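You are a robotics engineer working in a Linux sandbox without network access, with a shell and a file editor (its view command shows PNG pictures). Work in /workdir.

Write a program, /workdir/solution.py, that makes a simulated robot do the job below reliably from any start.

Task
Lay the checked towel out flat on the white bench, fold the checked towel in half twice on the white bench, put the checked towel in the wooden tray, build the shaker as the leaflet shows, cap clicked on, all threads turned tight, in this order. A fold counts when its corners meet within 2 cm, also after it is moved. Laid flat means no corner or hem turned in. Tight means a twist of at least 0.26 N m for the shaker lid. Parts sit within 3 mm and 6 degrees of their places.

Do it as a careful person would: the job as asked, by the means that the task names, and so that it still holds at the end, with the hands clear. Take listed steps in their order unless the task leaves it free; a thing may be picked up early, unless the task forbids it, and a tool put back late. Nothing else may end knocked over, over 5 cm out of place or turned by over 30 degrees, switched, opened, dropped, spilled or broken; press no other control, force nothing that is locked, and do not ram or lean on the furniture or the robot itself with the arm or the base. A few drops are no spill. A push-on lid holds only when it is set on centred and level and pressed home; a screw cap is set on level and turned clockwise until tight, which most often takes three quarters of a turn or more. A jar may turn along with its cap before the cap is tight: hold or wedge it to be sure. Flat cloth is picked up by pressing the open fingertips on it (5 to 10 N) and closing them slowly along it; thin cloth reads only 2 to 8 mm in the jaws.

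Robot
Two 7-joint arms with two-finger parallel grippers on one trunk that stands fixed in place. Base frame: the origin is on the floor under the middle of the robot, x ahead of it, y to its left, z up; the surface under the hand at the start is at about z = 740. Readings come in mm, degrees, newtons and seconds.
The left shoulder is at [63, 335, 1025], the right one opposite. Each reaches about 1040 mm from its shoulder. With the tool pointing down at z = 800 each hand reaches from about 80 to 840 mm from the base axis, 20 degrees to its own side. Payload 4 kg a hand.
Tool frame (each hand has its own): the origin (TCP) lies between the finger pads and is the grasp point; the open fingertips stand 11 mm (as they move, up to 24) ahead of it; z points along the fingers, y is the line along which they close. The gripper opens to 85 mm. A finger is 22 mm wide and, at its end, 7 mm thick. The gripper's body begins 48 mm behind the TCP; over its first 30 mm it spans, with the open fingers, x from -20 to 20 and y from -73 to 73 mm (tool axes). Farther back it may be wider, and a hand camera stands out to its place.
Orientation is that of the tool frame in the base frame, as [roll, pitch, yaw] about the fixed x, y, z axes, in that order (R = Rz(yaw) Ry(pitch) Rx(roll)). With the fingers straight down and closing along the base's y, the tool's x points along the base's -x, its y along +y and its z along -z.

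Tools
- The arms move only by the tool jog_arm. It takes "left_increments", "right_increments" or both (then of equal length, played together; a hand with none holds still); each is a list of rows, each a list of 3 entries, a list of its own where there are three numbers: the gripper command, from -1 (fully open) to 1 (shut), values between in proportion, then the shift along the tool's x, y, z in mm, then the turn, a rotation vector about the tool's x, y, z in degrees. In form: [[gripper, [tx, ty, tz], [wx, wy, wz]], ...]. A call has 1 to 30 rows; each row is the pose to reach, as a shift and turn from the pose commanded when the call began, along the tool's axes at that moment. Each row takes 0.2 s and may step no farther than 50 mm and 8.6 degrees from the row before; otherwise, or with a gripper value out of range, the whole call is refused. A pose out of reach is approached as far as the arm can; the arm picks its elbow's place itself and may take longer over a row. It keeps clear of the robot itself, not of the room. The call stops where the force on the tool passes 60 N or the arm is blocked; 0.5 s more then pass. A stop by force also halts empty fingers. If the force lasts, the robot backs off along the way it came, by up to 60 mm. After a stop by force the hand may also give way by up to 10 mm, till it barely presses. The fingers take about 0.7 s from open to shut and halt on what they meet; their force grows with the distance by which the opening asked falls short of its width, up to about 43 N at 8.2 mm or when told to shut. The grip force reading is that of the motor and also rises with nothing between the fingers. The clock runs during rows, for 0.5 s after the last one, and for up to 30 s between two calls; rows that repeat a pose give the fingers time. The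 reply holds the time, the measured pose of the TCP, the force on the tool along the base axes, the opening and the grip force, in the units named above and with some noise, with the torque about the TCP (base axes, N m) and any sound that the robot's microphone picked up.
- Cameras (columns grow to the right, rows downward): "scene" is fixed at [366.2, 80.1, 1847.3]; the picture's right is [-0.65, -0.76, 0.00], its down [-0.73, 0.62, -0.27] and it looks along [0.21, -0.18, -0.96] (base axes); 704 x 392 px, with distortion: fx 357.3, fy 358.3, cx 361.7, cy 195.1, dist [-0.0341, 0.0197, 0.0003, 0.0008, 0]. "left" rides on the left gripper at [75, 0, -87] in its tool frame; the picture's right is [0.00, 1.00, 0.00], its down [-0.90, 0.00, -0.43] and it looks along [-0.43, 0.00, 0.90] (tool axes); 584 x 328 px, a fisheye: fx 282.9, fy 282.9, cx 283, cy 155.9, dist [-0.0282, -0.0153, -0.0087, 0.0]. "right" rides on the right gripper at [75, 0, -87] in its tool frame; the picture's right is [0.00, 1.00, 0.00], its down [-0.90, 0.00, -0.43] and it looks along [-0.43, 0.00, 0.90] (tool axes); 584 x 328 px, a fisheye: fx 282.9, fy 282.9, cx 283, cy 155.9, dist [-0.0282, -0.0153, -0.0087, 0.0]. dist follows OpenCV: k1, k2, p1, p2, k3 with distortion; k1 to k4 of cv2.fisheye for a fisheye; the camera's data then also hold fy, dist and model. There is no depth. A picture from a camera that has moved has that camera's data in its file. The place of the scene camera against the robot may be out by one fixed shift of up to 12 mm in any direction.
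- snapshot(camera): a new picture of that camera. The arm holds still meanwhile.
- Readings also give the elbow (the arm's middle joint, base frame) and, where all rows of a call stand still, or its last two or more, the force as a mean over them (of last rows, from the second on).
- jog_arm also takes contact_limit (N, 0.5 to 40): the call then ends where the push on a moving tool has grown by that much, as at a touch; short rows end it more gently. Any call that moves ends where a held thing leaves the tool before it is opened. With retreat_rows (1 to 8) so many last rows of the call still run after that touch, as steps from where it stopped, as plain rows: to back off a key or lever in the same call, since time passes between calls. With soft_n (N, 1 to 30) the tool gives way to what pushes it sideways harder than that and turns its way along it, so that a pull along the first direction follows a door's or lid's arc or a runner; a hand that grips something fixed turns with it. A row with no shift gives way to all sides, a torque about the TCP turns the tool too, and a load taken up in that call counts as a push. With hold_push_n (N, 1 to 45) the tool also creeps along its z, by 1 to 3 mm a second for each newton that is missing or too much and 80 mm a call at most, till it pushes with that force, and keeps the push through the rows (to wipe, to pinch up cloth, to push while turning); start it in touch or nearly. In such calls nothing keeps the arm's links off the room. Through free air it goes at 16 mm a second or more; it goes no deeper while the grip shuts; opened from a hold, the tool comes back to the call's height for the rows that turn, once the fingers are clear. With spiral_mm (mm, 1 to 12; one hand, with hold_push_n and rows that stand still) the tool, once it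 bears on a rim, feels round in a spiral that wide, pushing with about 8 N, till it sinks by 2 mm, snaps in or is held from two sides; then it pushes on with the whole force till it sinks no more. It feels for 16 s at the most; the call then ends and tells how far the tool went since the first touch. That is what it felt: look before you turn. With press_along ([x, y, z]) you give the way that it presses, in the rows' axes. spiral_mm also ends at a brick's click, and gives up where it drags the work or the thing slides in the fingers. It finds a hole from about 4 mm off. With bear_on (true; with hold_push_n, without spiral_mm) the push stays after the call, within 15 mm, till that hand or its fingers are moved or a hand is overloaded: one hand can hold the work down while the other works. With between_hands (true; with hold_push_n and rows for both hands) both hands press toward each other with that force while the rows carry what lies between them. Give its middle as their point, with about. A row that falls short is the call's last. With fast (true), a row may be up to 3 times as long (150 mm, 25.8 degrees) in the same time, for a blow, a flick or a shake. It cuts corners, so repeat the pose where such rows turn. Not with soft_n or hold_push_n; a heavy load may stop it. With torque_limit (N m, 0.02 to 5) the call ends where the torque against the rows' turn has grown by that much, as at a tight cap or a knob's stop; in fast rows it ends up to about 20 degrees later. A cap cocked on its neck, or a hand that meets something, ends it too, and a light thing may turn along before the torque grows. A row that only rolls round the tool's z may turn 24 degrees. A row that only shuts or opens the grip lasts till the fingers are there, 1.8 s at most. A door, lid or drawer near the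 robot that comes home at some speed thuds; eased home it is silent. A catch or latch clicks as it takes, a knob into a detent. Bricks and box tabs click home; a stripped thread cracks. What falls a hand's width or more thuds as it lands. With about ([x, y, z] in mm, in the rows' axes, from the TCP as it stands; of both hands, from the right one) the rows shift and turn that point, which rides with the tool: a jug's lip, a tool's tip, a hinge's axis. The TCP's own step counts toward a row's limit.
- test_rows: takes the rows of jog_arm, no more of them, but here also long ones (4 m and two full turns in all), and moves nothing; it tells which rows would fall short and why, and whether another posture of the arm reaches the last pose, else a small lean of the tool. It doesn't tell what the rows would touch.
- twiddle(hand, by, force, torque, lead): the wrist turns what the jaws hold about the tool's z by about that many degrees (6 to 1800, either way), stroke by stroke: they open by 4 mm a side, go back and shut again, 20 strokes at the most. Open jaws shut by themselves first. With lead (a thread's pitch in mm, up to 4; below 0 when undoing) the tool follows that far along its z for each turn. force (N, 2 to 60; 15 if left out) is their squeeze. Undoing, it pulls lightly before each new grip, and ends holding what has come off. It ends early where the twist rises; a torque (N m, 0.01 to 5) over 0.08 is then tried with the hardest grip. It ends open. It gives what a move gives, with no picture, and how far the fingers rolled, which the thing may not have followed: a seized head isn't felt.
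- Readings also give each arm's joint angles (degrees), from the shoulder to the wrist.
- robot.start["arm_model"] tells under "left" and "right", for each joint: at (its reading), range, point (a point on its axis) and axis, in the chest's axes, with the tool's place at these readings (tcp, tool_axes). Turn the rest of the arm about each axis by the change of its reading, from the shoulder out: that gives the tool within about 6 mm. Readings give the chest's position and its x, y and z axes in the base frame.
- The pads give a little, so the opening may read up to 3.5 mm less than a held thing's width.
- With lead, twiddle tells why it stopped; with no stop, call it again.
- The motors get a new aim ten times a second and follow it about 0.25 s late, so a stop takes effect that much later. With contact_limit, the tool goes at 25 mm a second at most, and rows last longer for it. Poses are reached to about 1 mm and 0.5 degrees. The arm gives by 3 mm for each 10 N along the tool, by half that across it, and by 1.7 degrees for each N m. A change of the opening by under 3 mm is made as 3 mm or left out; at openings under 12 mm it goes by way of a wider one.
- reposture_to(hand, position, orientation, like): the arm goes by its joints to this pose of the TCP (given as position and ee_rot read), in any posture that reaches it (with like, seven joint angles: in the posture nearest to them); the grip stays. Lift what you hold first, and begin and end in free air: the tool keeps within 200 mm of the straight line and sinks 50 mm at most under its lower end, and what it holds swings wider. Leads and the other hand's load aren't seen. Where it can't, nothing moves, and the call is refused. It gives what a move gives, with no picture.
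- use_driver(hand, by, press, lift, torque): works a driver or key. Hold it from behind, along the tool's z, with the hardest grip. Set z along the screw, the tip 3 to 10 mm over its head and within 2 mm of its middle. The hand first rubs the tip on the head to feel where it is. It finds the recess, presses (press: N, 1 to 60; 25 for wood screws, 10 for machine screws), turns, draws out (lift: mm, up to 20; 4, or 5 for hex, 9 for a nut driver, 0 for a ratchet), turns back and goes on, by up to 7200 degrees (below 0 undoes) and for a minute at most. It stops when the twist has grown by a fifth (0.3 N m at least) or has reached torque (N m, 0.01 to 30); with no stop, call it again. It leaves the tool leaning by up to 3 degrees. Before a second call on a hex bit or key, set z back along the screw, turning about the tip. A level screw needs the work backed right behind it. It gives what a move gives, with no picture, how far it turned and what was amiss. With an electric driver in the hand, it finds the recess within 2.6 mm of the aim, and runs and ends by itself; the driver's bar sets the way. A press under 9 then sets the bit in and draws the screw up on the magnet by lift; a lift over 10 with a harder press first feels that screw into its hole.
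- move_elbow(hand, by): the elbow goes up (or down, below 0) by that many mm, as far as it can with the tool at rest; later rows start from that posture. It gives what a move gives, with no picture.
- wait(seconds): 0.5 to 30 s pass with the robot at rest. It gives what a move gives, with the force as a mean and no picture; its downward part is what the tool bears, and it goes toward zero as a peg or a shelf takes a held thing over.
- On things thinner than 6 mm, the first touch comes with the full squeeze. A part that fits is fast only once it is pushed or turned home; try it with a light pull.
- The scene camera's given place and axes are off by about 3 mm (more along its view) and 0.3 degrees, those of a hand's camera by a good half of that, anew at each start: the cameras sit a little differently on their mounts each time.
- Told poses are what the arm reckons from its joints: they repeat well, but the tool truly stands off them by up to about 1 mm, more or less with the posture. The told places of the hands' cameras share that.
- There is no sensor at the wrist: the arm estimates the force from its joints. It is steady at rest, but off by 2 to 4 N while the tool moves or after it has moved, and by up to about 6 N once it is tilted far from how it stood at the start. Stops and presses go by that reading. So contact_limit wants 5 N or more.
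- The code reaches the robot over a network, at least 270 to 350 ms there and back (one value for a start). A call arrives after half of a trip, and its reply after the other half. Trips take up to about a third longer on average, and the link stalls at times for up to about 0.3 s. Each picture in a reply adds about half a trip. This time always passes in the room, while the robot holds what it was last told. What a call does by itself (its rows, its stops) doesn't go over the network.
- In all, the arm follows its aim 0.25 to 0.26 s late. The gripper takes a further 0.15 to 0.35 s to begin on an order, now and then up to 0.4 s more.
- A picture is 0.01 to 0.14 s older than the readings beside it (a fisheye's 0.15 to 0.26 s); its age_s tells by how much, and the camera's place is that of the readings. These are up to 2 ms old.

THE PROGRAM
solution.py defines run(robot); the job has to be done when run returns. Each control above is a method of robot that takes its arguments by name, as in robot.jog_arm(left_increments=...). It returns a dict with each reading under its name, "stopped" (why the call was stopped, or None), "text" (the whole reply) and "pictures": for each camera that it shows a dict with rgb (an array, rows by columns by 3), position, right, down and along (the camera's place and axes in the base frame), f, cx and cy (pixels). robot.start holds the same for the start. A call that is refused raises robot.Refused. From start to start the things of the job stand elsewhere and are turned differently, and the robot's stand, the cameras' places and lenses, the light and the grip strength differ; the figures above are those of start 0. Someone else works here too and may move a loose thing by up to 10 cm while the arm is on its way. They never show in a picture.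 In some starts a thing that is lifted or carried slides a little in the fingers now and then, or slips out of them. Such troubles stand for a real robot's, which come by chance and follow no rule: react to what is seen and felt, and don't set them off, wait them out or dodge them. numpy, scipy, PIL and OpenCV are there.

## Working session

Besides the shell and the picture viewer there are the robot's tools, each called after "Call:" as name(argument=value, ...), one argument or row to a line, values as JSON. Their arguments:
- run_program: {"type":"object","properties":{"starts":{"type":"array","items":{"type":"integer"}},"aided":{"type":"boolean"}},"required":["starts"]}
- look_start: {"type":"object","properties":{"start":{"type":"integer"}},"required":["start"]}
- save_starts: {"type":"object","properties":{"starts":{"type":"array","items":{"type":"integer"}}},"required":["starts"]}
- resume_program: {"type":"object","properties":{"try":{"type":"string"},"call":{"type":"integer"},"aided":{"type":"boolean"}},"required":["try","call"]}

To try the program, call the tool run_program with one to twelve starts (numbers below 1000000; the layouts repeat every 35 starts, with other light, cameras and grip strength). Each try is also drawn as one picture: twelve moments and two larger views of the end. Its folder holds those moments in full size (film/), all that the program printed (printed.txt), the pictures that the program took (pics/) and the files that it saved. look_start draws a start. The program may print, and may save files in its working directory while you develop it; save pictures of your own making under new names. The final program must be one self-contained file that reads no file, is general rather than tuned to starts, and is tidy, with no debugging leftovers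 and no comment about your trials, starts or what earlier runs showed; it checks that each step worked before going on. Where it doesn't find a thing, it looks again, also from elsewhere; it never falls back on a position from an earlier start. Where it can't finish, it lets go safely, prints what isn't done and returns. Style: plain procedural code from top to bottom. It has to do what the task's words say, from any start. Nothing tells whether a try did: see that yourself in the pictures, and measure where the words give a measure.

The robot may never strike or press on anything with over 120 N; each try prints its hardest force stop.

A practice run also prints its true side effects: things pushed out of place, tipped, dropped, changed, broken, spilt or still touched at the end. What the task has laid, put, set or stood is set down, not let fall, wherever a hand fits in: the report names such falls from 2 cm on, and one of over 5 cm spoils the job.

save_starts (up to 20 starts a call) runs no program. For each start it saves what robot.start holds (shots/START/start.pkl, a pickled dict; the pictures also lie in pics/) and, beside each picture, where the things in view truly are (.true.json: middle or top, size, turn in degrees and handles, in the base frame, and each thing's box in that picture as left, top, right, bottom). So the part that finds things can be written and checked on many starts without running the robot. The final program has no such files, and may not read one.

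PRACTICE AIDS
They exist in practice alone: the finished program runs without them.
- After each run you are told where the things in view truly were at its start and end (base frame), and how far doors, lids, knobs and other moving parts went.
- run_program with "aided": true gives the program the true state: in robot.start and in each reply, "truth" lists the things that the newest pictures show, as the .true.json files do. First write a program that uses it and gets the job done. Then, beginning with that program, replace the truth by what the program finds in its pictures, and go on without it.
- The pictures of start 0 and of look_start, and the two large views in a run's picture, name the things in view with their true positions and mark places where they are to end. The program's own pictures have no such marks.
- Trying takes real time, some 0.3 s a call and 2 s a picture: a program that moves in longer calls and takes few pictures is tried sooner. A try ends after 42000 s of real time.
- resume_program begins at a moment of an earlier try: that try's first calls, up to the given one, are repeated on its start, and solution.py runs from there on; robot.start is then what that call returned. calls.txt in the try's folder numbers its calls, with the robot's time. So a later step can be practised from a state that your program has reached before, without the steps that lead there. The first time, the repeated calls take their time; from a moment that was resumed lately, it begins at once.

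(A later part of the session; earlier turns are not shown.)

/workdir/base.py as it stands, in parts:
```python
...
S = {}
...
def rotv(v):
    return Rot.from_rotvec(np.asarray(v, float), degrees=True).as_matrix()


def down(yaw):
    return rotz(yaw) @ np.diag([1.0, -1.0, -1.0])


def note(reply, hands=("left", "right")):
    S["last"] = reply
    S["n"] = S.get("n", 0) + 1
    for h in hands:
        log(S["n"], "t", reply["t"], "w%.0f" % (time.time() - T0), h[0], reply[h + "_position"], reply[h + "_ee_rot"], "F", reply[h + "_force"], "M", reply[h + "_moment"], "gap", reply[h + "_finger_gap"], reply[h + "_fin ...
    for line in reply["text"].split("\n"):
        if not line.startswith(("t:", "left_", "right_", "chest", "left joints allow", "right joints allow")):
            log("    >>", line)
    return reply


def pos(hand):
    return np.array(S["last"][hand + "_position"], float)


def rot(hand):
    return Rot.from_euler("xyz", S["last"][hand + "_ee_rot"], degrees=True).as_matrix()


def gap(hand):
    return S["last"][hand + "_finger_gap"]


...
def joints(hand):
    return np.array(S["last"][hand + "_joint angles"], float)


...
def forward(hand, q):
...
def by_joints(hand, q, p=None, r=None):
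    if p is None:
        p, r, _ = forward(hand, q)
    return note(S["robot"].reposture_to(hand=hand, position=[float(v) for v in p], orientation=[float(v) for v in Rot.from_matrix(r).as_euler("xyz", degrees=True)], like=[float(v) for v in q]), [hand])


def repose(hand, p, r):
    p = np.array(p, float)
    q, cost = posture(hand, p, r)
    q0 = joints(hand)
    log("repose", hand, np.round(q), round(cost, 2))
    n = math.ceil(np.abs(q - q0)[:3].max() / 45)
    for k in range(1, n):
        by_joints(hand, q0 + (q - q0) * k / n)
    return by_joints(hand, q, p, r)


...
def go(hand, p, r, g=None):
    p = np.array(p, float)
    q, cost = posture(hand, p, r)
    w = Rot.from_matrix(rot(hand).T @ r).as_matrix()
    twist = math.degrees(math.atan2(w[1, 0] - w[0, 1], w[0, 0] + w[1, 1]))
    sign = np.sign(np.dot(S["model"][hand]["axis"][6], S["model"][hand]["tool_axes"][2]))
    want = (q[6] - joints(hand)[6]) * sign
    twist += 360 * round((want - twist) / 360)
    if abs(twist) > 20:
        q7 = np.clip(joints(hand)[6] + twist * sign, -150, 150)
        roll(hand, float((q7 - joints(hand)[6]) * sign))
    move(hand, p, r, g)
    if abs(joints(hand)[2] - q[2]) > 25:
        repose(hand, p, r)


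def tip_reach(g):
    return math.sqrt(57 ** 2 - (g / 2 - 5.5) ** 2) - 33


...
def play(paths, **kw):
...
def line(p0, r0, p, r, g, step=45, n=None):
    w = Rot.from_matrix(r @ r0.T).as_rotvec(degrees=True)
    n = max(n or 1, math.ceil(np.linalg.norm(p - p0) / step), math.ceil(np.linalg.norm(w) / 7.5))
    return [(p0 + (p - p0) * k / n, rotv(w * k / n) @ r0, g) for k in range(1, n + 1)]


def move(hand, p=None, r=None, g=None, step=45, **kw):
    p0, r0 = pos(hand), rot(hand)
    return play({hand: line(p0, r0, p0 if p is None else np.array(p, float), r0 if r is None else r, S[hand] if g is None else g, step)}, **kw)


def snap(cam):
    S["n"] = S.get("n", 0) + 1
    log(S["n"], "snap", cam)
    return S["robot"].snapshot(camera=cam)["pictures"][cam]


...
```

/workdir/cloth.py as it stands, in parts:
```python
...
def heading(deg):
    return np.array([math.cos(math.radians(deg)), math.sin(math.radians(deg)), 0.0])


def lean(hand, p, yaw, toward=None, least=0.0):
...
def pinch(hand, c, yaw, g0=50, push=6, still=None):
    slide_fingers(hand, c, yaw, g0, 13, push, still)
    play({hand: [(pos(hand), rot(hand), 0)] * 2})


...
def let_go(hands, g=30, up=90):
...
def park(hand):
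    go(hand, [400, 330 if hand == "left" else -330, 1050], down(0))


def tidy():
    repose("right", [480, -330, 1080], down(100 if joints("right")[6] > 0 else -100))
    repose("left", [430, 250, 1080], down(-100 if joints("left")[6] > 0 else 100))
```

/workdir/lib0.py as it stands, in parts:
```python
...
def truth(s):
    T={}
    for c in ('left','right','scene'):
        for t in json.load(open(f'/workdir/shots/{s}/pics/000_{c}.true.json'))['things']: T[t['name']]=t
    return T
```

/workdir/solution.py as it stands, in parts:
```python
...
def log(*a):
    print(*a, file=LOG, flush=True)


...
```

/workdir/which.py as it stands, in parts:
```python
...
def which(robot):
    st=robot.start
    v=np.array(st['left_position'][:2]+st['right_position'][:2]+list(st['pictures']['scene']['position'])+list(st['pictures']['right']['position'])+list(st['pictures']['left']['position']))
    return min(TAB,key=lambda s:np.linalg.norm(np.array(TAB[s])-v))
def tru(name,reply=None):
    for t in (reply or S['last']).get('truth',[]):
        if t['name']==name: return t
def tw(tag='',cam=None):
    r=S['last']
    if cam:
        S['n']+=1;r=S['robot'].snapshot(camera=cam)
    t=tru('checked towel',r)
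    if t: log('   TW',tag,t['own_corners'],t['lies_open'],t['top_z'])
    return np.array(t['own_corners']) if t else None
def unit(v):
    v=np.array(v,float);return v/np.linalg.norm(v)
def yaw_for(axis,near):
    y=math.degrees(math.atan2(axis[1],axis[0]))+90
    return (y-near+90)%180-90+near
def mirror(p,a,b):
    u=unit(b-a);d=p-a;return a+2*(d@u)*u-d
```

View /tmp/m.png

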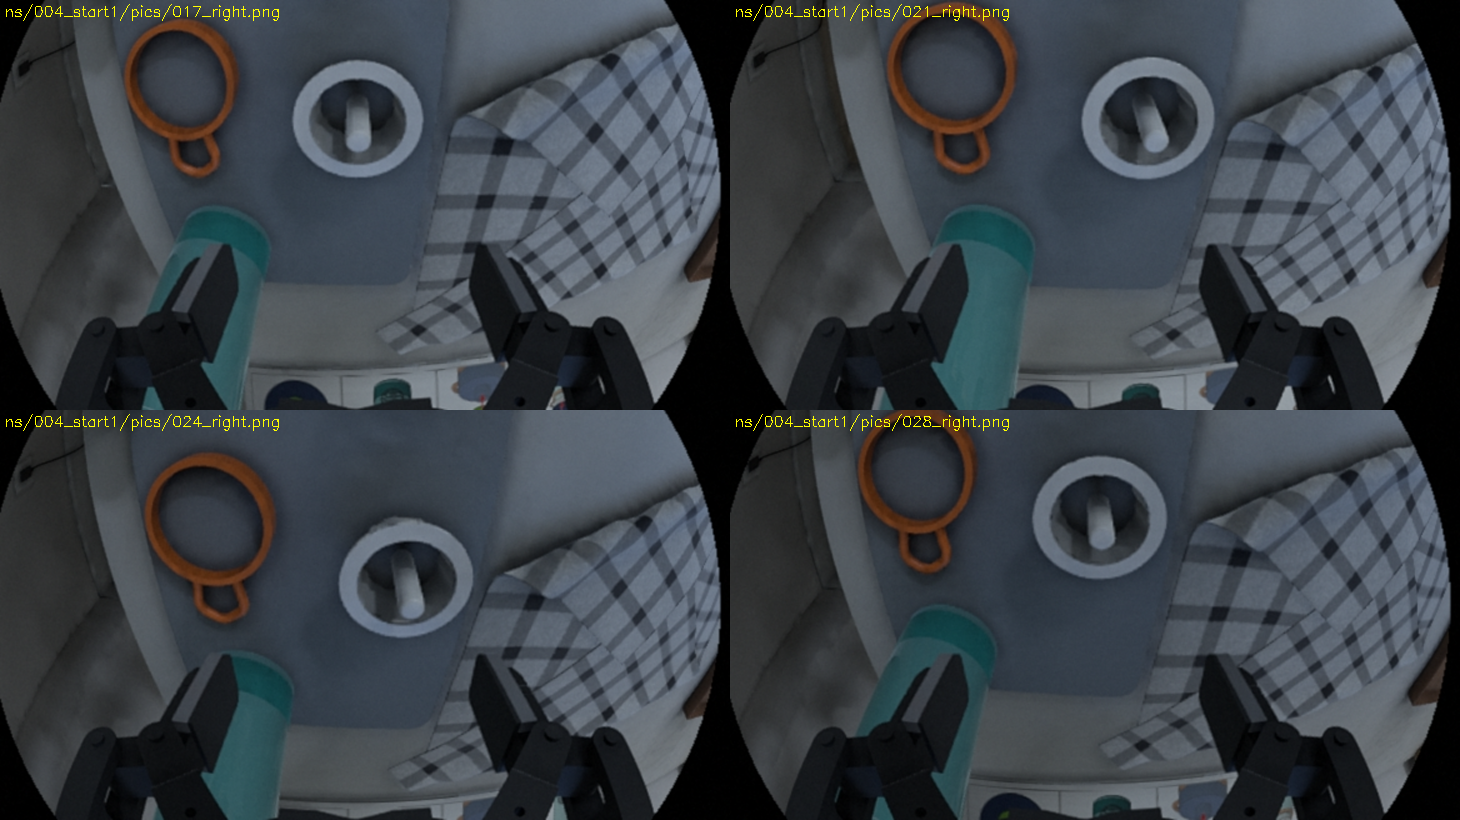

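```bash
cd /workdir; cat > lg.sh <<'E'
#!/bin/bash
# compact log view
sed -E 's/ M \[[^]]*\]//; s/ q \[[^]]*\]//; s/ el \[[^]]*\]//; s/stopped in row.*changed by.*/CONTACT/; s/ w[0-9]+ / /; s/, /,/g' $1/log.txt | grep -v '^repose' | grep -v '>> CONTACT' | grep -v ' snap ' | grep -v '>> hardest' | grep -v '>> stops so far' | cut -c1-${2:-200}
E
./lg.sh runs/007_start13 | head -40; echo; ./lg.sh runs/007_start1 | head -40; sed -n '/^def pinch/,/^def swing/p' runs/007_start13/solution.py
```

```text
1 t 7.1 l [429.7,249.7,1079.7] [-179.8,0.2,-29.9] F [-0.1,-0.2,1.2] gap 85.1 0.2 
2 t 16.5 r [486.8,-185.1,900.0] [180.0,0.0,28.4] F [-1.3,0.7,-0.1] gap 85.1 0.0 
3 t 18.4 r [487.8,-185.6,801.6] [180.0,0.0,28.4] F [-0.6,-1.0,0.2] gap 29.7 0.1 
4 t 20.2 r [486.8,-185.3,772.6] [180.0,0.0,28.4] F [-2.1,0.2,-0.2] gap 29.7 0.0 
5 t 24.2 r [487.6,-184.9,765.9] [180.0,-0.1,28.6] F [-1.5,1.7,5.9] gap 0.0 33.6 
6 t 27.0 r [407.6,-228.6,769.6] [180.0,0.0,28.5] F [-0.6,0.1,0.1] gap 0.0 33.8 
7 t 28.8 r [407.6,-228.5,769.7] [180.0,0.0,28.5] F [-0.6,0.2,0.1] gap 29.9 0.0 
8 t 30.6 r [407.4,-227.9,859.7] [179.9,-0.1,28.5] F [-1.9,-0.2,-0.4] gap 29.9 0.0 
   TW predrag [[299.0,39.0,745.0],[541.0,-140.0,743.0],[674.0,-298.0,741.0],[439.0,-107.0,742.0]] 0.56 759.0
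10 t 32.6 r [532.1,-145.0,800.1] [179.9,0.4,28.5] F [-2.2,-1.5,1.0] gap 24.0 0.0 
11 t 34.4 r [532.7,-144.3,772.8] [-179.7,-0.3,28.0] F [-0.1,-0.7,0.9] gap 24.0 0.1 
12 t 38.4 r [533.8,-144.0,766.5] [-179.7,-0.5,28.1] F [-1.2,0.7,7.1] gap 0.0 33.7 
   TW pinched [[300.0,40.0,747.0],[545.0,-142.0,742.0],[674.0,-299.0,741.0],[441.0,-107.0,742.0]] 0.55 758.0
14 t 40.1 r [518.7,-151.8,796.8] [180.0,-0.1,28.1] F [0.1,0.9,0.9] gap 0.0 33.7 stopped in row 3 (right hand): the held thing left the tool; the commanded pose is now the measured one
    >> stopped in row 3 (right hand): the held thing left the tool; the commanded pose is now the measured one
15 t 41.9 r [518.9,-151.7,796.9] [180.0,-0.1,28.1] F [-0.1,1.1,1.2] gap 29.9 0.0 
16 t 43.7 r [518.2,-151.8,887.8] [180.0,-0.1,28.1] F [-2.0,0.5,-0.4] gap 29.9 0.1 
   TW B out [[300.0,40.0,746.0],[547.0,-137.0,743.0],[674.0,-299.0,741.0],[440.0,-107.0,742.0]] 0.55 760.0
18 t 46.9 r [431.0,-329.2,999.5] [180.0,0.0,0.0] F [-0.9,-0.3,-1.1] gap 29.9 0.1 
19 t 49.7 l [453.6,-101.2,879.7] [179.9,0.0,-48.0] F [-0.2,1.7,0.5] gap 85.1 0.1 
20 t 51.4 l [453.4,-100.0,802.5] [179.8,0.1,-48.2] F [-2.0,-0.7,-0.8] gap 29.7 0.1 
21 t 53.1 l [453.8,-100.1,771.3] [-179.7,-0.2,-48.2] F [-0.3,-0.7,-0.2] gap 29.7 0.0 
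22 t 62.4 l [454.7,-101.4,766.7] [180.0,-0.3,-48.1] F [0.9,-2.0,4.8] gap 0.0 33.7 
23 t 67.2 l [711.4,23.9,770.5] [-178.3,-2.8,-48.2] F [-1.2,-0.5,-1.0] gap 0.0 33.8 
   TW D held [[300.0,39.0,746.0],[545.0,-135.0,743.0],[674.0,-299.0,741.0],[440.0,-108.0,742.0]] 0.55 760.0
25 t 69.2 l [711.1,23.7,769.6] [-178.3,-2.8,-48.2] F [-1.9,-0.8,-1.2] gap 29.9 0.0 
26 t 71.0 l [709.0,24.1,860.6] [-178.3,-2.9,-48.2] F [-0.4,1.3,-1.8] gap 29.9 0.0 
27 t 74.6 l [429.7,251.1,1078.6] [179.9,-0.2,-30.2] F [0.3,1.5,0.1] gap 29.9 0.0 
28 t 77.3 r [429.1,-159.9,1058.9] [-179.9,-25.0,25.6] F [-0.1,0.1,1.1] gap 29.9 0.0 
   TW flat [[300.0,39.0,746.0],[545.0,-135.0,743.0],[674.0,-299.0,741.0],[440.0,-108.0,742.0]] 0.55 760.0
   TW  [[300.0,39.0,746.0],[545.0,-135.0,743.0],[674.0,-299.0,741.0],[440.0,-108.0,742.0]] 0.55 760.0

1 t 7.2 l [430.4,249.9,1080.2] [-179.9,0.1,-30.0] F [-0.9,-1.7,1.6] gap 85.0 0.1 
2 t 19.8 r [587.1,-185.2,899.8] [179.8,-0.1,-61.3] F [-1.6,-0.7,1.3] gap 85.0 0.1 
3 t 21.7 r [587.2,-185.1,802.4] [-179.8,-0.2,-61.7] F [-1.5,-1.3,1.5] gap 30.1 0.0 
4 t 23.6 r [587.7,-185.0,772.0] [-180.0,0.2,-61.7] F [-1.4,-0.6,0.8] gap 30.1 0.1 
5 t 27.9 r [588.6,-183.8,767.0] [-179.8,0.6,-61.7] F [-0.3,-1.8,7.0] gap 1.8 39.5 
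6 t 30.8 r [506.3,-229.1,769.3] [179.6,-0.3,-61.8] F [-1.0,-1.9,0.0] gap 1.8 39.5 
7 t 32.5 r [506.5,-228.9,769.3] [179.6,-0.4,-61.7] F [-1.1,-1.8,-0.6] gap 29.7 0.0 
8 t 34.4 r [506.9,-228.6,859.2] [179.6,-0.4,-61.8] F [-0.6,-0.8,0.8] gap 29.7 0.1 
   TW predrag [[404.0,42.0,754.0],[547.0,-177.0,742.0],[773.0,-298.0,741.0],[538.0,-103.0,742.0]] 0.58 779.0
10 t 37.0 r [533.3,-184.8,802.3] [-179.8,0.0,-61.7] F [-1.1,-0.8,1.8] gap 29.7 0.0 
11 t 39.6 r [534.2,-183.4,771.6] [-179.9,0.0,-61.7] F [-0.9,-0.6,0.7] gap 29.7 0.1 
12 t 44.1 r [534.9,-183.6,767.9] [179.8,0.3,-61.6] F [-1.6,-2.5,6.7] gap 1.0 39.6 
   TW pinched [[400.0,41.0,750.0],[541.0,-158.0,741.0],[773.0,-298.0,741.0],[538.0,-103.0,742.0]] 0.58 773.0
14 t 48.7 r [422.7,-244.2,768.7] [-180.0,-0.1,-61.6] F [-0.2,-0.7,3.1] gap 0.7 39.5 
15 t 50.6 r [422.7,-244.1,769.1] [-180.0,-0.1,-61.6] F [-0.5,-0.8,3.1] gap 30.1 0.0 
16 t 52.5 r [422.2,-243.7,859.1] [-179.8,-0.2,-61.6] F [-0.9,-1.3,1.1] gap 30.1 0.0 
   TW B out [[391.0,35.0,741.0],[468.0,-204.0,752.0],[771.0,-299.0,741.0],[532.0,-110.0,742.0]] 0.73 761.0
18 t 55.8 r [429.8,-330.1,1000.1] [180.0,-0.1,-0.2] F [-0.4,-0.7,0.5] gap 30.1 0.1 
19 t 59.0 l [545.3,-103.7,880.0] [-180.0,0.3,-64.4] F [-1.6,-0.6,-0.8] gap 85.0 0.0 
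20 t 60.3 l [546.1,-103.7,803.1] [-179.8,-0.5,-64.7] F [-0.6,-0.9,2.0] gap 30.1 0.1 
21 t 62.2 l [545.0,-103.1,771.2] [179.7,0.1,-64.7] F [0.3,-0.7,-0.5] gap 30.1 0.0 
22 t 71.4 l [547.1,-103.6,765.1] [179.9,-0.1,-64.7] F [-0.2,0.0,4.8] gap 2.1 40.0 
23 t 76.3 l [810.9,22.7,767.9] [-166.0,-14.8,-66.8] F [-1.3,-0.4,2.9] gap 2.1 40.0 
   TW D held [[395.0,41.0,741.0],[466.0,-196.0,751.0],[838.0,-272.0,742.0],[820.0,16.0,747.0]] 0.95 765.0
25 t 78.8 l [810.5,22.6,768.7] [-165.9,-14.8,-66.9] F [-2.2,-0.3,2.2] gap 30.1 0.2 
26 t 80.8 l [795.7,28.2,854.5] [-165.9,-14.8,-66.9] F [-0.7,0.3,-1.0] gap 30.1 0.0 
27 t 84.0 l [429.5,248.9,1081.0] [179.8,-0.1,-29.8] F [-1.8,-0.5,-0.1] gap 30.1 0.1 
28 t 86.0 r [525.7,-151.5,1060.5] [-179.8,-24.7,21.7] F [-2.3,-1.6,0.3] gap 30.1 0.0 
   TW flat [[395.0,41.0,741.0],[466.0,-196.0,751.0],[838.0,-272.0,742.0],[818.0,21.0,757.0]] 0.95 760.0
   TW  [[395.0,41.0,741.0],[466.0,-196.0,751.0],[838.0,-272.0,742.0],[818.0,21.0,757.0]] 0.95 760.0
def pinch(hand, c, yaw, g0=30, push=6, shift=0.0):
    p = np.r_[c, 772.0]
    r = lean(hand, p + [0, 0, 10], yaw, yaw if abs(yaw - azimuth(hand, p)) < 60 else None)
    p[2] = 749 + 23 * -r[2, 2] + 11 * abs(r[2, 0])
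    p[:2] -= r[:2, 2] * 23 - np.sign(r[2, 0]) * r[:2, 0] * 11 * min(1, abs(r[2, 0]) / 0.15)
    move(hand, p + [0, 0, 30], r, g0)
    play({hand: line(pos(hand), rot(hand), p, r, g0, n=3) + [(p, r, g0)] * 2})
    bias = -force(hand) @ r[:, 2]
    gs = [g0] * 3 + list(np.linspace(g0, 13, max(2, int((g0 - 13) / 4) + 1))[1:]) + [0] * 3
    play({hand: [(pos(hand) + r[:, 1] * shift * (g0 - g) / 2, rot(hand), g) for g in gs]}, hold_push_n=float(np.clip(push + bias, 3, 14)))


def swing(hand, to, height, z1=772, n=16, yaw=None):
```

```bash
cd /workdir; python3 - <<'E'
from lib0 import *
import math
for s in range(35):
    T=truth(s);b=T['white bench']['top'];bx,by=b[:2]
    tr=T.get('wooden tray',{'centre':[0,0],'yaw':0})
    f=lambda n:(str([round(T[n]['centre'][0]-bx),round(T[n]['centre'][1]-by)]).replace(' ','')+('t%d'%T[n]['tilt'] if T[n]['tilt']>3 else '')) if n in T else '-'
    print(s,int(bx),int(by),'D',round(math.hypot(bx+95-63,by-181-335)),'C',round(math.hypot(bx+95-63,by-470+335)),'tray',round(tr['centre'][0]-bx),round(tr['centre'][1]-by),int(tr['yaw']),'bot',f('shaker bottle'),'ball',f('wire mixing ball'),'str',f('strainer'),'ring',f('carry ring'),'lid',f('shaker lid'),'cap',f('spout cap'))
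E
```

```text
0 680 210 D 775 C 716 tray -104 5 -75 bot [-24,-648] ball [-239,-536] str [-149,-533] ring [-147,-617] lid [-271,-670]t10 cap [-17,-566]
1 730 210 D 821 C 766 tray -730 -210 0 bot [-80,-608] ball [-260,-528] str [-170,-528] ring [-172,-612] lid [-284,-652]t12 cap [18,-643]
2 730 110 D 863 C 762 tray -32 28 -99 bot [-62,-626] ball [-260,-528] str [-170,-528] ring [-172,-612] lid [-303,-593] cap [-258,-672]
3 730 210 D 821 C 766 tray -148 -44 -87 bot [-41,-631] ball [-260,-528] str [-170,-528] ring [-172,-612] lid [-282,-654]t12 cap [-269,-453]
4 680 210 D 775 C 716 tray -680 -210 0 bot [59,-580]t57 ball [-259,-624]t66 str [-170,-528] ring [-192,-637] lid [-316,-628]t11 cap [-83,-628]
5 730 160 D 841 C 762 tray -182 -19 -89 bot [-80,-608] ball [-329,-536] str [-170,-528] ring [-172,-612] lid [-268,-612] cap [53,-595]
6 680 210 D 775 C 716 tray -680 -210 0 bot [-27,-646] ball [-236,-461] str [-157,-539] ring [-156,-623] lid [-263,-678]t17 cap [-72,-537]
7 680 210 D 775 C 716 tray -28 2 -116 bot [-62,-599] ball [-294,-542] str [-177,-529] ring [-179,-613] lid [-276,-612] cap [-92,-530]
8 730 210 D 821 C 766 tray -730 -210 0 bot [43,-634]t90 ball [-231,-544] str [38,-550] ring [-172,-612] lid [-313,-655]t9 cap [-93,-594]
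9 630 110 D 777 C 662 tray -147 33 -94 bot [-29,-617] ball [-251,-525] str [-161,-525] ring [-162,-609] lid [-259,-609] cap [-76,-525]
10 630 210 D 729 C 666 tray -70 0 -70 bot [-61,-609] ball [-260,-528] str [-170,-528] ring [-172,-612] lid [-308,-657]t9 cap [17,-566]
11 630 110 D 777 C 662 tray -35 -48 -88 bot [-80,-561] ball [-292,-563] str [-170,-528] ring [-172,-612] lid [-287,-655]t11 cap [33,-600]
12 680 210 D 775 C 716 tray -79 -14 -94 bot [12,-578] ball [-250,-577] str [-163,-531] ring [-113,-621] lid [-258,-654] cap [-334,-585]
13 630 210 D 729 C 666 tray -107 6 -93 bot [77,-647]t90 ball [-260,-528] str [1,-575] ring [-172,-612] lid [-268,-612] cap [-334,-683]
14 630 210 D 729 C 666 tray -140 12 -84 bot [51,-663] ball [-260,-528] str [-170,-528] ring [63,-570] lid [-321,-589]t11 cap [-267,-676]
15 730 160 D 841 C 762 tray -90 25 -77 bot [-80,-608] ball [26,-571] str [-170,-528] ring [-172,-612] lid [-286,-659]t11 cap [-85,-528]
16 680 160 D 796 C 712 tray -121 -41 -88 bot [-45,-629] ball [-261,-528] str [-171,-527] ring [-171,-611] lid [-313,-653]t9 cap [-23,-566]t21
17 580 110 D 734 C 613 tray -111 21 -78 bot [-85,-615] ball [-265,-534] str [16,-612] ring [-176,-619] lid [-273,-618] cap [48,-534]
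18 730 260 D 804 C 772 tray -146 26 -75 bot [18,-597] ball [-262,-429] str [-168,-540] ring [-139,-638] lid [-280,-670]t13 cap [-83,-540]
19 680 160 D 796 C 712 tray -87 0 -98 bot [-80,-608] ball [-289,-447] str [-181,-590] ring [27,-587] lid [-268,-612] cap [-85,-528]
20 580 160 D 708 C 613 tray -115 -7 -93 bot [57,-613] ball [-221,-563]t95 str [-182,-535] ring [-190,-618] lid [-335,-652]t9 cap [-312,-554]
21 680 160 D 796 C 712 tray -104 -47 -93 bot [16,-605] ball [-226,-635] str [-191,-544] ring [-299,-631] lid [-89,-618] cap [-162,-678]t21
22 680 160 D 796 C 712 tray -680 -160 0 bot [-80,-608] ball [-260,-528] str [25,-567] ring [-172,-612] lid [-291,-611] cap [-206,-543]
23 680 110 D 820 C 712 tray -58 23 -85 bot [-47,-628] ball [-260,-528] str [-170,-528] ring [-151,-644] lid [-264,-640] cap [-332,-541]
24 630 160 D 752 C 662 tray -82 -32 -99 bot [-80,-608] ball [-260,-528] str [17,-548] ring [-163,-614] lid [-255,-617] cap [50,-627]
25 730 160 D 841 C 762 tray -730 -160 0 bot [-69,-559] ball [-256,-556] str [-170,-528] ring [-172,-612] lid [-295,-653]t10 cap [37,-589]
26 730 160 D 841 C 762 tray -730 -160 0 bot [-83,-551] ball [-258,-525] str [-168,-525] ring [-172,-645] lid [-308,-599]t16 cap [19,-554]
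27 730 260 D 804 C 772 tray -89 28 -82 bot [-84,-609] ball [-266,-535] str [-176,-532] ring [-175,-616] lid [-326,-608]t11 cap [98,-618]
28 680 160 D 796 C 712 tray -680 -160 0 bot [-38,-651] ball [-244,-531] str [-155,-536] ring [-146,-631] lid [-257,-614] cap [-45,-562]
29 730 260 D 804 C 772 tray -730 -260 0 bot [59,-568]t65 ball [-302,-540] str [-170,-528] ring [-172,-612] lid [-265,-658]t14 cap [81,-622]
30 580 210 D 684 C 617 tray -162 5 -101 bot [-81,-628] ball [-259,-443] str [4,-530] ring [-165,-643] lid [-268,-612] cap [-186,-547]
31 680 160 D 796 C 712 tray -680 -160 0 bot [-41,-615] ball [-260,-528] str [-170,-528] ring [-172,-612] lid [-285,-661]t11 cap [-183,-676]
32 730 260 D 804 C 772 tray -151 15 -90 bot [-84,-615] ball [34,-571] str [-176,-537] ring [-205,-635] lid [-311,-649]t11 cap [-236,-545]
33 730 110 D 863 C 762 tray -144 18 -101 bot [61,-546]t63 ball [-260,-528] str [-170,-528] ring [-126,-614] lid [-275,-658]t14 cap [14,-644]
34 730 260 D 804 C 772 tray -67 35 -90 bot [-53,-591] ball [-260,-528] str [-170,-528] ring [-197,-654]t16 lid [-308,-625]t13 cap [-4,-652]
```

```bash
cd /workdir
python3 - <<'E'
s=open('base.py').read()
s=s.replace('''        if not line.startswith(("t:", "left_", "right_", "chest", "left joints allow", "right joints allow")):''','''        if not line.startswith(("t:", "left_", "right_", "chest", "left joints allow", "right joints allow", "hardest", "stops so far", "stopped")):''')
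s=s.replace('''    n = math.ceil(np.abs(q - q0)[:3].max() / 45)
    for k in range(1, n):
        by_joints(hand, q0 + (q - q0) * k / n)
''','')
s=s.replace('''    if abs(joints(hand)[2] - q[2]) > 25:
        repose(hand, p, r)''','''    if np.linalg.norm(forward(hand, joints(hand))[2][3] - forward(hand, q)[2][3]) > 70:
        repose(hand, p, r)''')
open('base.py','w').write(s)
s=open('cloth.py').read()
s=s[:s.index('def tidy')]+'''def tidy():
    for h in ("right", "left"):
        note(S["robot"].move_elbow(hand=h, by=120), [h])
    repose("right", [480, -330, 1100], down(100 if joints("right")[6] > 0 else -100))
    repose("left", [430, 250, 1100], down(-100 if joints("left")[6] > 0 else 100))


def yaw_of(hand):
    r = rot(hand)
    return math.degrees(math.atan2(r[0, 1], -r[1, 1]))


def nip(hand, c, yaw, gs=(34, 42, 50), push=7, still=None):
    for g0 in gs:
        pinch(hand, c, yaw, g0, push, still)
        log("   NIP", hand, g0, gap(hand), S["last"][hand + "_finger_force"])
        if gap(hand) > 0.5:
            return gap(hand)
        move(hand, pos(hand) + [0, 0, 30])
    return 0


def carry(ways, n):
    paths = {}
    for h, way in ways.items():
        p0, r0, y0 = pos(h), rot(h), yaw_of(h)
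        fix = Rot.from_matrix(r0 @ lean(h, p0, y0).T).as_rotvec(degrees=True)
        paths[h] = []
        for k in range(1, n + 1):
            p, yaw = way(k / n, p0, y0)
            paths[h].append((p, rotv(fix * max(0, 1 - 2 * k / n)) @ lean(h, p, yaw), 0))
    return play(paths)


def straight(to, yaw=None):
    return lambda s, p0, y0: (p0 + (np.array(to) - p0) * s, y0 if yaw is None else y0 + ((yaw - y0 + 180) % 360 - 180) * s)


def arch(to, height, yaw=None):
    def way(s, p0, y0):
        p, y = straight(to, yaw)((1 - math.cos(math.pi * s)) / 2, p0, y0)
        return p + [0, 0, height * math.sin(math.pi * s)], y
    return way
'''
open('cloth.py','w').write(s)
E
cat > t7.py <<'E'
def lay(o):
    L=o+[0,-181];R=o+[0,-469]
    carry({'left':straight(np.r_[L+[-230,0],1215],0),'right':straight(np.r_[R+[-230,0],1215],0)},28)
    tw('hang','scene')
    carry({'left':straight(np.r_[L+[-300,0],1200]),'right':straight(np.r_[R+[-300,0],1200])},8)
    carry({'left':straight(np.r_[L+[-290,0],1165]),'right':straight(np.r_[R+[-290,0],1165])},6)
    tw('touch','scene')
    carry({'left':straight(np.r_[L+[60,0],790]),'right':straight(np.r_[R+[60,0],790])},24)
    carry({'left':straight(np.r_[L+[90,0],770]),'right':straight(np.r_[R+[90,0],770])},6)
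    tw('laid','scene')
    let_go(['left','right'],40)


def fold(o):
    T=tw('flat','scene')
    A,B,C,D=T[:,:2]
    u=unit(D+C-A-B);v=unit(D+A-B-C)
    nip('left',D-u*10-v*18,yaw_for(v,0),(45,55))
    nip('right',C-u*10+v*18,yaw_for(v,0),(45,55))
    tw('f1 pinched','left');tw('','right')
    carry({'left':arch(np.r_[A+u*10-v*18,772],150),'right':arch(np.r_[B+u*10+v*18,772],150)},28)
    tw('f1 held','left');tw('','right')
    let_go(['left','right'],45)
    tw('f1','left');tw('','right')
    park('left');park('right')
    tw('f1','scene')


def towel(v):
    A,B,C,D=np.array(tru('checked towel')['own_corners'])[:,:2]
    o=A+[333,167];Q=o+[-165,-478];P=o+[-80,-172];U=o+[63,-483]
    D1=o+[105,-169]
    tidy()
    if v in 'XY':
        h=unit(A-B);n=np.array([-h[1],h[0]]);n*=np.sign(n@(Q-B))
        c=B+h*75+n*14
        out=unit(mirror(B,A,Q)-B)
        nip('right',c,yaw_for(h,-50))
        carry({'right':arch(np.r_[c+out*120,775],45)},12)
        let_go(['right'])
        D=tw('predrag','right')[3,:2]
        park('right')
        out=unit(D1-D)
        nip('left',D+out*15,yaw_for(out,-50),(32,38,44))
        tw('D pinched','left')
    if v=='X':
        move('left',pos('left')+[0,0,25])
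        C=tw('','scene')[2,:2]
        h=unit(D-C)
        nip('right',C+h*20+np.array([h[1],-h[0]])*8,yaw_for(h,50),(40,50))
        tw('C pinched','right')
        lay(o)
    if v=='Y':
        carry({'left':arch(np.r_[D1-out*15,772],100)},20)
        let_go(['left'])
        A,B,C,D=tw('D out','left')[:,:2]
        v_=unit(D-C);u=np.array([v_[1],-v_[0]])
        nip('left',D-u*10-v_*18,yaw_for(v_,0),(45,55))
        nip('right',C-u*10+v_*18,yaw_for(v_,0),(45,55))
        tw('pinched','right')
        lay(o)
    if v=='M':
        nip('left',o+[-125,-182],0,(45,55))
        nip('right',o+[-125,-468],0,(45,55))
        L=o+[0,-182];R=o+[0,-468]
        carry({'left':straight(np.r_[L+[-125,0],1040]),'right':straight(np.r_[R+[-125,0],1040])},20)
        tw('hang','scene')
        carry({'left':straight(np.r_[L+[-15,0],1000]),'right':straight(np.r_[R+[-15,0],1000])},8)
        carry({'left':straight(np.r_[L+[-260,0],772]),'right':straight(np.r_[R+[-260,0],772])},20)
        let_go(['left','right'],45)
        tw('laid','left');tw('','right')
    park('left');park('right')
    if v in 'XY': fold(o)
    else: tw('end','scene')


def where(name,cam='scene'):
    S['n']+=1
    t=tru(name,S['robot'].snapshot(camera=cam)) or tru(name,S['robot'].start)
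    log('   AT',name,t['centre'],t['tilt'],t['yaw'],t['foot_top_z'])
    return t


def grip(hand,g):
    play({hand:[(pos(hand),rot(hand),g)]})


def lower(hand,z,limit=6,step=2.0):
    return move(hand,np.r_[pos(hand)[:2],z],step=step,contact_limit=limit)


def fetch(name,g,tip,size,twice=True,yaw=0):
    c=np.array(where(name)['centre'])
    go('right',np.r_[c[:2],960],down(yaw),g)
    t=where(name,'right');c=np.array(t['centre'])
    z=t['foot_top_z'][0]+tip+tip_reach(size)
    move('right',np.r_[c[:2],z+40]);move('right',np.r_[c[:2],z],step=12)
    grip('right',0)
    move('right',np.r_[c[:2],960])
    snap('right')


def shaker(v):
    b=np.array(tru('white bench')['top'])[:2]
    W=b+[-10,-215]
    tidy()
    t=where('shaker bottle');c=np.array(t['centre'])
    go('right',np.r_[c[:2],960],down(0),85)
    move('right',np.r_[c[:2],t['foot_top_z'][1]-42],step=20)
    grip('right',0)
    move('right',pos('right')+[0,0,70])
    move('right',np.r_[W,pos('right')[2]],step=30)
    move('right',np.r_[W,856],step=20);lower('right',840)
    a=-85
    r=rotv(heading(a-90)*60)@down(a+180)
    p=np.r_[W-heading(a)[:2]*6,812]
    repose('left',p-r[:,2]*110+[0,0,40],r)
    move('left',p-r[:,2]*70,r,85);move('left',p,r,step=15)
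    grip('right',85);grip('left',0)
    move('right',np.r_[W,960]);snap('left')
    W=np.array(where('shaker bottle','right')['centre'])[:2]
    fetch('wire mixing ball',60,8,38)
    move('right',np.r_[W,960],step=30);snap('right')
    move('right',np.r_[W,892+tip_reach(38)],step=12);grip('right',48)
    note(S['robot'].wait(seconds=1.0),['right'])
    move('right',np.r_[W,980]);where('wire mixing ball','right')
    fetch('strainer',20,22,8)
    move('right',np.r_[W,960],step=30);snap('right')
    move('right',np.r_[W,940],step=12);lower('right',900)
    snap('right');grip('right',17)
    move('right',np.r_[W,980]);where('strainer','right')
    fetch('carry ring',80,1,60,yaw=0)
    move('right',np.r_[W,960],step=30);snap('right')
    move('right',np.r_[W+[v,0],922],step=12);lower('right',875)
    if v: play({'right':[(pos('right'),rot('right'),0)]*3},hold_push_n=10,spiral_mm=5);lower('right',875)
    snap('right');grip('right',72)
    move('right',np.r_[W,980]);where('carry ring','right')
    fetch('shaker lid',80,5,60)
    move('right',np.r_[W,960],step=30);snap('right')
    move('right',np.r_[W+[v,0],925],step=12);lower('right',880)
    if v: play({'right':[(pos('right'),rot('right'),0)]*3},hold_push_n=10,spiral_mm=5)
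    where('shaker lid','right')
    for k in range(2):
        note(S['robot'].twiddle(hand='right',by=720,force=20,torque=0.35,lead=3),['right','left'])
        where('shaker lid','right')
    move('right',np.r_[W,990],g=80);snap('right')
    fetch('spout cap',45,6,27)
    move('right',np.r_[W,975],step=30);snap('right')
    top=where('shaker lid')['foot_top_z'][1]
    move('right',np.r_[W+[v,0],top+35],step=12);lower('right',top)
    play({'right':[(pos('right'),rot('right'),0)]*5},hold_push_n=35,**({'spiral_mm':5} if v else {}))
    where('spout cap','right')
    grip('right',45);move('right',np.r_[W,1000]);where('spout cap','right')
    grip('left',85);move('left',pos('left')-rot('left')[:,2]*110);snap('left')


def main(robot):
    v={48:'X',1:'X',2:'Y',13:'Y',118:'M',9:0,24:2.5}[which(robot)]
    towel(v) if isinstance(v,str) else shaker(v)
E
cat base.py which.py cloth.py t7.py > solution.py; python3 -c "import ast;ast.parse(open('solution.py').read())"
```

```text
(no output)
```

Call:
run_program(
  starts=[48,1,2,13,118,9,24],
  aided=true,
)

```text
start 48: the program ran to its end; ended at 189 s after 80 calls; force stops 0; side effects: none; picture: runs/011_start48/film.png
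truly, at the start (base frame, mm): checked towel middle [504.0, -120.0, 743.0], its own corners [[297.0, 43.0, 744.0], [536.0, -129.0, 743.0], [673.0, -298.0, 741.0], [438.0, -103.0, 742.0]], 57% lying open; white bench top [630.0, 210.0, 740.0], turned -90.0 degrees; linen tray top [523.0, 216.0, 746.0], turned -93.0 degrees; shaker bottle middle [707.0, -437.0, 769.0], turned 82.0 degrees; wire mixing ball middle [370.0, -318.0, 768.0], turned -90.0 degrees; strainer middle [631.0, -365.0, 759.0], turned 91.0 degrees; carry ring middle [458.0, -402.0, 752.0], turned -90.0 degrees; shaker lid middle [362.0, -402.0, 767.0], turned -90.0 degrees; spout cap middle [296.0, -473.0, 750.0], turned -153.0 degrees; wooden tray middle [523.0, 216.0, 752.0], turned -93.0 degrees; grey draining board middle [460.0, -360.0, 746.0], turned -90.0 degrees
truly, at the end (base frame, mm): checked towel middle [692.0, -89.0, 750.0], its own corners [[554.0, 98.0, 742.0], [765.0, 14.0, 741.0], [752.0, -259.0, 786.0], [742.0, 5.0, 754.0]], 43% lying open; white bench top [630.0, 210.0, 740.0], turned -90.0 degrees; linen tray top [523.0, 216.0, 746.0], turned -93.0 degrees; shaker bottle middle [707.0, -436.0, 768.0], turned 81.0 degrees; wire mixing ball middle [370.0, -320.0, 768.0], turned -91.0 degrees; strainer middle [631.0, -365.0, 759.0], turned 91.0 degrees; carry ring middle [458.0, -405.0, 752.0], turned -91.0 degrees; shaker lid middle [361.0, -404.0, 767.0], turned -91.0 degrees; spout cap middle [296.0, -473.0, 750.0], turned -153.0 degrees; grey draining board middle [460.0, -364.0, 746.0], turned -91.0 degrees; pink t-shirt middle [471.0, 483.0, 773.0], its own corners (two of the hem, then the upper outer ends) [[466.0, 485.0, 768.0], [470.0, 457.0, 741.0], [489.0,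 532.0, 741.0], [515.0, 384.0, 741.0]], the middle of its top edge [543.0, 473.0, 742.0], 18% lying open; wooden tray middle [523.0, 216.0, 752.0], turned -93.0 degrees

start 1: the program ran to its end; ended at 146 s after 62 calls; force stops 0; side effects: checked towel is still touched; picture: runs/011_start1/film.png
truly, at the start (base frame, mm): checked towel middle [604.0, -120.0, 743.0], its own corners [[397.0, 43.0, 744.0], [636.0, -129.0, 743.0], [773.0, -298.0, 741.0], [538.0, -103.0, 742.0]], 57% lying open; white bench top [730.0, 210.0, 740.0], turned -90.0 degrees; linen tray top [607.0, 223.0, 746.0], turned -98.0 degrees; shaker bottle middle [650.0, -398.0, 823.0], turned -90.0 degrees; wire mixing ball middle [470.0, -318.0, 768.0], turned -90.0 degrees; strainer middle [560.0, -318.0, 767.0], turned -90.0 degrees; carry ring middle [558.0, -402.0, 752.0], turned -90.0 degrees; shaker lid middle [446.0, -442.0, 765.0], turned -126.0 degrees; spout cap middle [748.0, -433.0, 750.0], turned 161.0 degrees; grey draining board middle [560.0, -360.0, 746.0], turned -90.0 degrees
truly, at the end (base frame, mm): checked towel middle [604.0, 26.0, 751.0], its own corners [[423.0, 64.0, 742.0], [593.0, 2.0, 741.0], [659.0, -24.0, 741.0], [858.0, 0.0, 741.0]], 41% lying open; white bench top [730.0, 210.0, 740.0], turned -90.0 degrees; linen tray top [607.0, 223.0, 746.0], turned -98.0 degrees; shaker bottle middle [650.0, -398.0, 823.0], turned -90.0 degrees; wire mixing ball middle [470.0, -318.0, 768.0], turned -90.0 degrees; strainer middle [560.0, -318.0, 767.0], turned -90.0 degrees; carry ring middle [558.0, -402.0, 752.0], turned -90.0 degrees; shaker lid middle [446.0, -442.0, 765.0], turned -126.0 degrees; spout cap middle [748.0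, -433.0, 750.0], turned 161.0 degrees; shaker leaflet middle [956.0, -220.0, 873.0], turned -89.0 degrees; grey draining board middle [560.0, -360.0, 746.0], turned -90.0 degrees; wooden tray middle [607.0, 223.0, 752.0], turned -98.0 degrees
EXC  67, in call
           ~~~~~~~~~~~~^^
Refused: it found no way there; nothing moved

start 2: the program ran to its end; ended at 205 s after 80 calls; force stops 0; side effects: none; picture: runs/011_start2/film.png
truly, at the start (base frame, mm): checked towel middle [604.0, -220.0, 743.0], its own corners [[397.0, -57.0, 744.0], [636.0, -229.0, 743.0], [773.0, -398.0, 741.0], [538.0, -203.0, 742.0]], 57% lying open; white bench top [730.0, 110.0, 740.0], turned -90.0 degrees; linen tray top [698.0, 138.0, 746.0], turned -99.0 degrees; shaker bottle middle [668.0, -516.0, 823.0], turned -124.0 degrees; wire mixing ball middle [470.0, -418.0, 768.0], turned -90.0 degrees; strainer middle [560.0, -418.0, 767.0], turned -90.0 degrees; carry ring middle [558.0, -502.0, 752.0], turned -90.0 degrees; shaker lid middle [427.0, -483.0, 767.0], turned -173.0 degrees; spout cap middle [472.0, -562.0, 750.0], turned -161.0 degrees; wooden tray middle [698.0, 138.0, 752.0], turned -99.0 degrees; grey draining board middle [560.0, -460.0, 746.0], turned -90.0 degrees
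truly, at the end (base frame, mm): checked towel middle [559.0, -157.0, 747.0], its own corners [[409.0, -31.0, 741.0], [436.0, -344.0, 741.0], [677.0, -213.0, 745.0], [600.0, -10.0, 749.0]], 50% lying open; white bench top [730.0, 110.0, 740.0], turned -90.0 degrees; linen tray top [698.0, 138.0, 746.0], turned -99.0 degrees; shaker bottle middle [668.0, -516.0, 823.0], turned -124.0 degrees; wire mixing ball middle [470.0, -418.0, 768.0], turned -90.0 degrees; strainer middle [560.0, -418.0, 767.0], turned -90.0 degrees; carry ring middle [558.0, -502.0, 752.0], turned -90.0 degrees; shaker lid middle [427.0, -483.0, 767.0], turned -173.0 degrees; spout cap middle [472.0, -562.0, 750.0], turned -161.0 degrees; pink t-shirt middle [571.0, 383.0, 773.0], its own corners (two of the hem, then the upper outer ends) [[566.0, 385.0, 768.0], [570.0, 357.0, 741.0], [589.0, 432.0, 741.0], [615.0, 284.0, 741.0]], the middle of its top edge [643.0, 373.0, 742.0], 18% lying open; grey draining board middle [560.0, -460.0, 746.0], turned -90.0 degrees

start 13: the program ran to its end; ended at 212 s after 86 calls; force stops 0; side effects: none; picture: runs/011_start13/film.png
truly, at the start (base frame, mm): checked towel middle [504.0, -120.0, 743.0], its own corners [[297.0, 43.0, 744.0], [536.0, -129.0, 743.0], [673.0, -298.0, 741.0], [438.0, -103.0, 742.0]], 57% lying open; white bench top [630.0, 210.0, 740.0], turned -90.0 degrees; linen tray top [523.0, 216.0, 746.0], turned -93.0 degrees; shaker bottle middle [707.0, -437.0, 769.0], turned 82.0 degrees; wire mixing ball middle [370.0, -318.0, 768.0], turned -90.0 degrees; strainer middle [631.0, -365.0, 759.0], turned 91.0 degrees; carry ring middle [458.0, -402.0, 752.0], turned -90.0 degrees; shaker lid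 middle [362.0, -402.0, 767.0], turned -90.0 degrees; spout cap middle [296.0, -473.0, 750.0], turned -153.0 degrees; wooden tray middle [523.0, 216.0, 752.0], turned -93.0 degrees; grey draining board middle [460.0, -360.0, 746.0], turned -90.0 degrees
truly, at the end (base frame, mm): checked towel middle [636.0, 10.0, 754.0], its own corners [[546.0, 80.0, 741.0], [550.0, 39.0, 741.0], [524.0, -79.0, 741.0], [496.0, 64.0, 741.0]], 33% lying open; white bench top [630.0, 210.0, 740.0], turned -90.0 degrees; linen tray top [523.0, 216.0, 746.0], turned -93.0 degrees; shaker bottle middle [707.0, -436.0, 768.0], turned 81.0 degrees; wire mixing ball middle [370.0, -318.0, 768.0], turned -90.0 degrees; strainer middle [631.0, -365.0, 759.0], turned 91.0 degrees; carry ring middle [458.0, -402.0, 752.0], turned -90.0 degrees; shaker lid middle [362.0, -402.0, 767.0], turned -90.0 degrees; spout cap middle [296.0, -473.0, 750.0], turned -153.0 degrees; grey draining board middle [460.0, -360.0, 746.0], turned -90.0 degrees; pink t-shirt middle [471.0, 483.0, 773.0], its own corners (two of the hem, then the upper outer ends) [[466.0, 485.0, 768.0], [470.0, 457.0, 741.0], [489.0, 532.0, 741.0], [515.0, 384.0, 741.0]], the middle of its top edge [543.0, 473.0, 742.0], 18% lying open; wooden tray middle [523.0, 216.0, 752.0], turned -93.0 degrees

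start 118: the program ran to its end; ended at 81 s after 33 calls; force stops 0; side effects: none; picture: runs/011_start118/film.png
truly, at the start (base frame, mm): checked towel middle [504.0, -120.0, 743.0], its own corners [[297.0, 43.0, 744.0], [536.0, -129.0, 743.0], [673.0, -298.0, 741.0], [438.0, -103.0, 742.0]], 57% lying open; white bench top [630.0, 210.0, 740.0], turned -90.0 degrees; linen tray top [523.0, 216.0, 746.0], turned -93.0 degrees; shaker bottle middle [707.0, -437.0, 769.0], turned 82.0 degrees; wire mixing ball middle [370.0, -318.0, 768.0], turned -90.0 degrees; strainer middle [630.0, -366.0, 759.0], turned 91.0 degrees; carry ring middle [458.0, -402.0, 752.0], turned -90.0 degrees; shaker lid middle [362.0, -402.0, 767.0], turned -90.0 degrees; spout cap middle [296.0, -473.0, 750.0], turned -153.0 degrees; grey draining board middle [460.0, -360.0, 746.0], turned -90.0 degrees; wooden tray middle [523.0, 216.0, 752.0], turned -93.0 degrees
truly, at the end (base frame, mm): checked towel middle [516.0, 16.0, 762.0], its own corners [[499.0, 66.0, 741.0], [533.0, -4.0, 741.0], [644.0, -22.0, 741.0], [501.0, 36.0, 758.0]], 22% lying open; white bench top [630.0, 210.0, 740.0], turned -90.0 degrees; linen tray top [523.0, 216.0, 746.0], turned -93.0 degrees; shaker bottle middle [707.0, -437.0, 769.0], turned 82.0 degrees; wire mixing ball middle [363.0, -313.0, 768.0], turned -41.0 degrees; strainer middle [630.0, -366.0, 759.0], turned 91.0 degrees; carry ring middle [461.0, -381.0, 752.0], turned -82.0 degrees; shaker lid middle [366.0, -391.0, 767.0], turned -83.0 degrees; spout cap middle [296.0, -473.0, 750.0], turned -153.0 degrees; grey draining board middle [458.0, -342.0, 746.0], turned -82.0 degrees; pink t-shirt middle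 [471.0, 483.0, 773.0], its own corners (two of the hem, then the upper outer ends) [[466.0, 485.0, 768.0], [470.0, 457.0, 741.0], [489.0, 532.0, 741.0], [515.0, 384.0, 741.0]], the middle of its top edge [543.0, 473.0, 742.0], 18% lying open; wooden tray middle [523.0, 216.0, 752.0], turned -93.0 degrees

start 9: the program ran to its end; ended at 215 s after 109 calls; force stops 1, the hardest at 73 N; side effects: none; picture: runs/011_start9/film.png
truly, at the start (base frame, mm): checked towel middle [504.0, -220.0, 743.0], its own corners [[297.0, -57.0, 744.0], [536.0, -229.0, 743.0], [673.0, -398.0, 741.0], [438.0, -203.0, 742.0]], 57% lying open; white bench top [630.0, 110.0, 740.0], turned -90.0 degrees; linen tray top [483.0, 143.0, 746.0], turned -94.0 degrees; shaker bottle middle [601.0, -507.0, 823.0], turned 33.0 degrees; wire mixing ball middle [379.0, -415.0, 768.0], turned -90.0 degrees; strainer middle [469.0, -415.0, 767.0], turned -90.0 degrees; carry ring middle [468.0, -499.0, 752.0], turned -90.0 degrees; shaker lid middle [371.0, -499.0, 767.0], turned -90.0 degrees; spout cap middle [554.0, -415.0, 758.0], turned -90.0 degrees; wooden tray middle [483.0, 143.0, 752.0], turned -94.0 degrees; grey draining board middle [469.0, -457.0, 746.0], turned -90.0 degrees; shaker leaflet middle [805.0, -263.0, 873.0], turned -89.0 degrees
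truly, at the end (base frame, mm): checked towel middle [504.0, -220.0, 743.0], its own corners [[297.0, -57.0, 744.0], [536.0, -229.0, 743.0], [673.0, -398.0, 741.0], [438.0, -203.0, 742.0]], 57% lying open; white bench top [630.0, 110.0, 740.0], turned -90.0 degrees; linen tray top [483.0, 143.0, 746.0], turned -94.0 degrees; shaker bottle middle [622.0, -119.0, 815.0], turned 33.0 degrees; strainer middle [623.0, -119.0, 887.0], turned -84.0 degrees; carry ring middle [672.0, -65.0, 744.0], turned -8.0 degrees; shaker lid middle [557.0, -170.0, 762.0], turned 137.0 degrees; spout cap middle [625.0, -118.0, 899.0], turned -80.0 degrees; wooden tray middle [483.0, 143.0, 752.0], turned -94.0 degrees; shaker leaflet middle [805.0, -263.0, 873.0], turned -89.0 degrees; pink t-shirt middle [471.0, 383.0, 773.0], its own corners (two of the hem, then the upper outer ends) [[466.0, 385.0, 768.0], [470.0, 357.0, 741.0], [489.0, 432.0, 741.0], [515.0, 284.0, 741.0]], the middle of its top edge [543.0, 373.0, 742.0], 18% lying open; grey draining board middle [469.0, -457.0, 746.0], turned -90.0 degrees

start 24: the program ran to its end; ended at 298 s after 112 calls; force stops 0; side effects: none; picture: runs/011_start24/film.png
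truly, at the start (base frame, mm): checked towel middle [504.0, -170.0, 743.0], its own corners [[297.0, -7.0, 744.0], [536.0, -179.0, 743.0], [673.0, -348.0, 741.0], [438.0, -153.0, 742.0]], 57% lying open; white bench top [630.0, 160.0, 740.0], turned -90.0 degrees; linen tray top [548.0, 128.0, 746.0], turned -99.0 degrees; shaker bottle middle [550.0, -448.0, 823.0], turned -90.0 degrees; wire mixing ball middle [370.0, -368.0, 768.0], turned -90.0 degrees; strainer middle [647.0, -388.0, 759.0], turned 102.0 degrees; carry ring middle [467.0, -454.0, 752.0], turned 167.0 degrees; shaker lid middle [375.0, -457.0, 767.0], turned -180.0 degrees; spout cap middle [680.0, -467.0, 750.0], turned -64.0 degrees; wooden tray middle [548.0, 128.0, 752.0], turned -99.0 degrees; grey draining board middle [460.0, -410.0, 746.0], turned -90.0 degrees
truly, at the end (base frame, mm): checked towel middle [504.0, -170.0, 743.0], its own corners [[297.0, -7.0, 744.0], [536.0, -179.0, 743.0], [673.0, -348.0, 741.0], [438.0, -153.0, 742.0]], 57% lying open; linen tray top [548.0, 128.0, 746.0], turned -99.0 degrees; shaker bottle middle [623.0, -70.0, 815.0], turned -97.0 degrees; carry ring middle [470.0, -445.0, 752.0], turned 168.0 degrees; shaker lid middle [623.0, -70.0, 893.0], turned 172.0 degrees; spout cap middle [623.0, -70.0, 906.0], turned -67.0 degrees; wooden tray middle [548.0, 128.0, 752.0], turned -99.0 degrees; shaker leaflet middle [832.0, -263.0, 873.0], turned -85.0 degrees; pink t-shirt middle [471.0, 433.0, 773.0], its own corners (two of the hem, then the upper outer ends) [[466.0, 435.0, 768.0], [470.0, 407.0, 741.0], [489.0, 482.0, 741.0], [515.0, 334.0, 741.0]], the middle of its top edge [543.0, 423.0, 742.0], 18% lying open
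```

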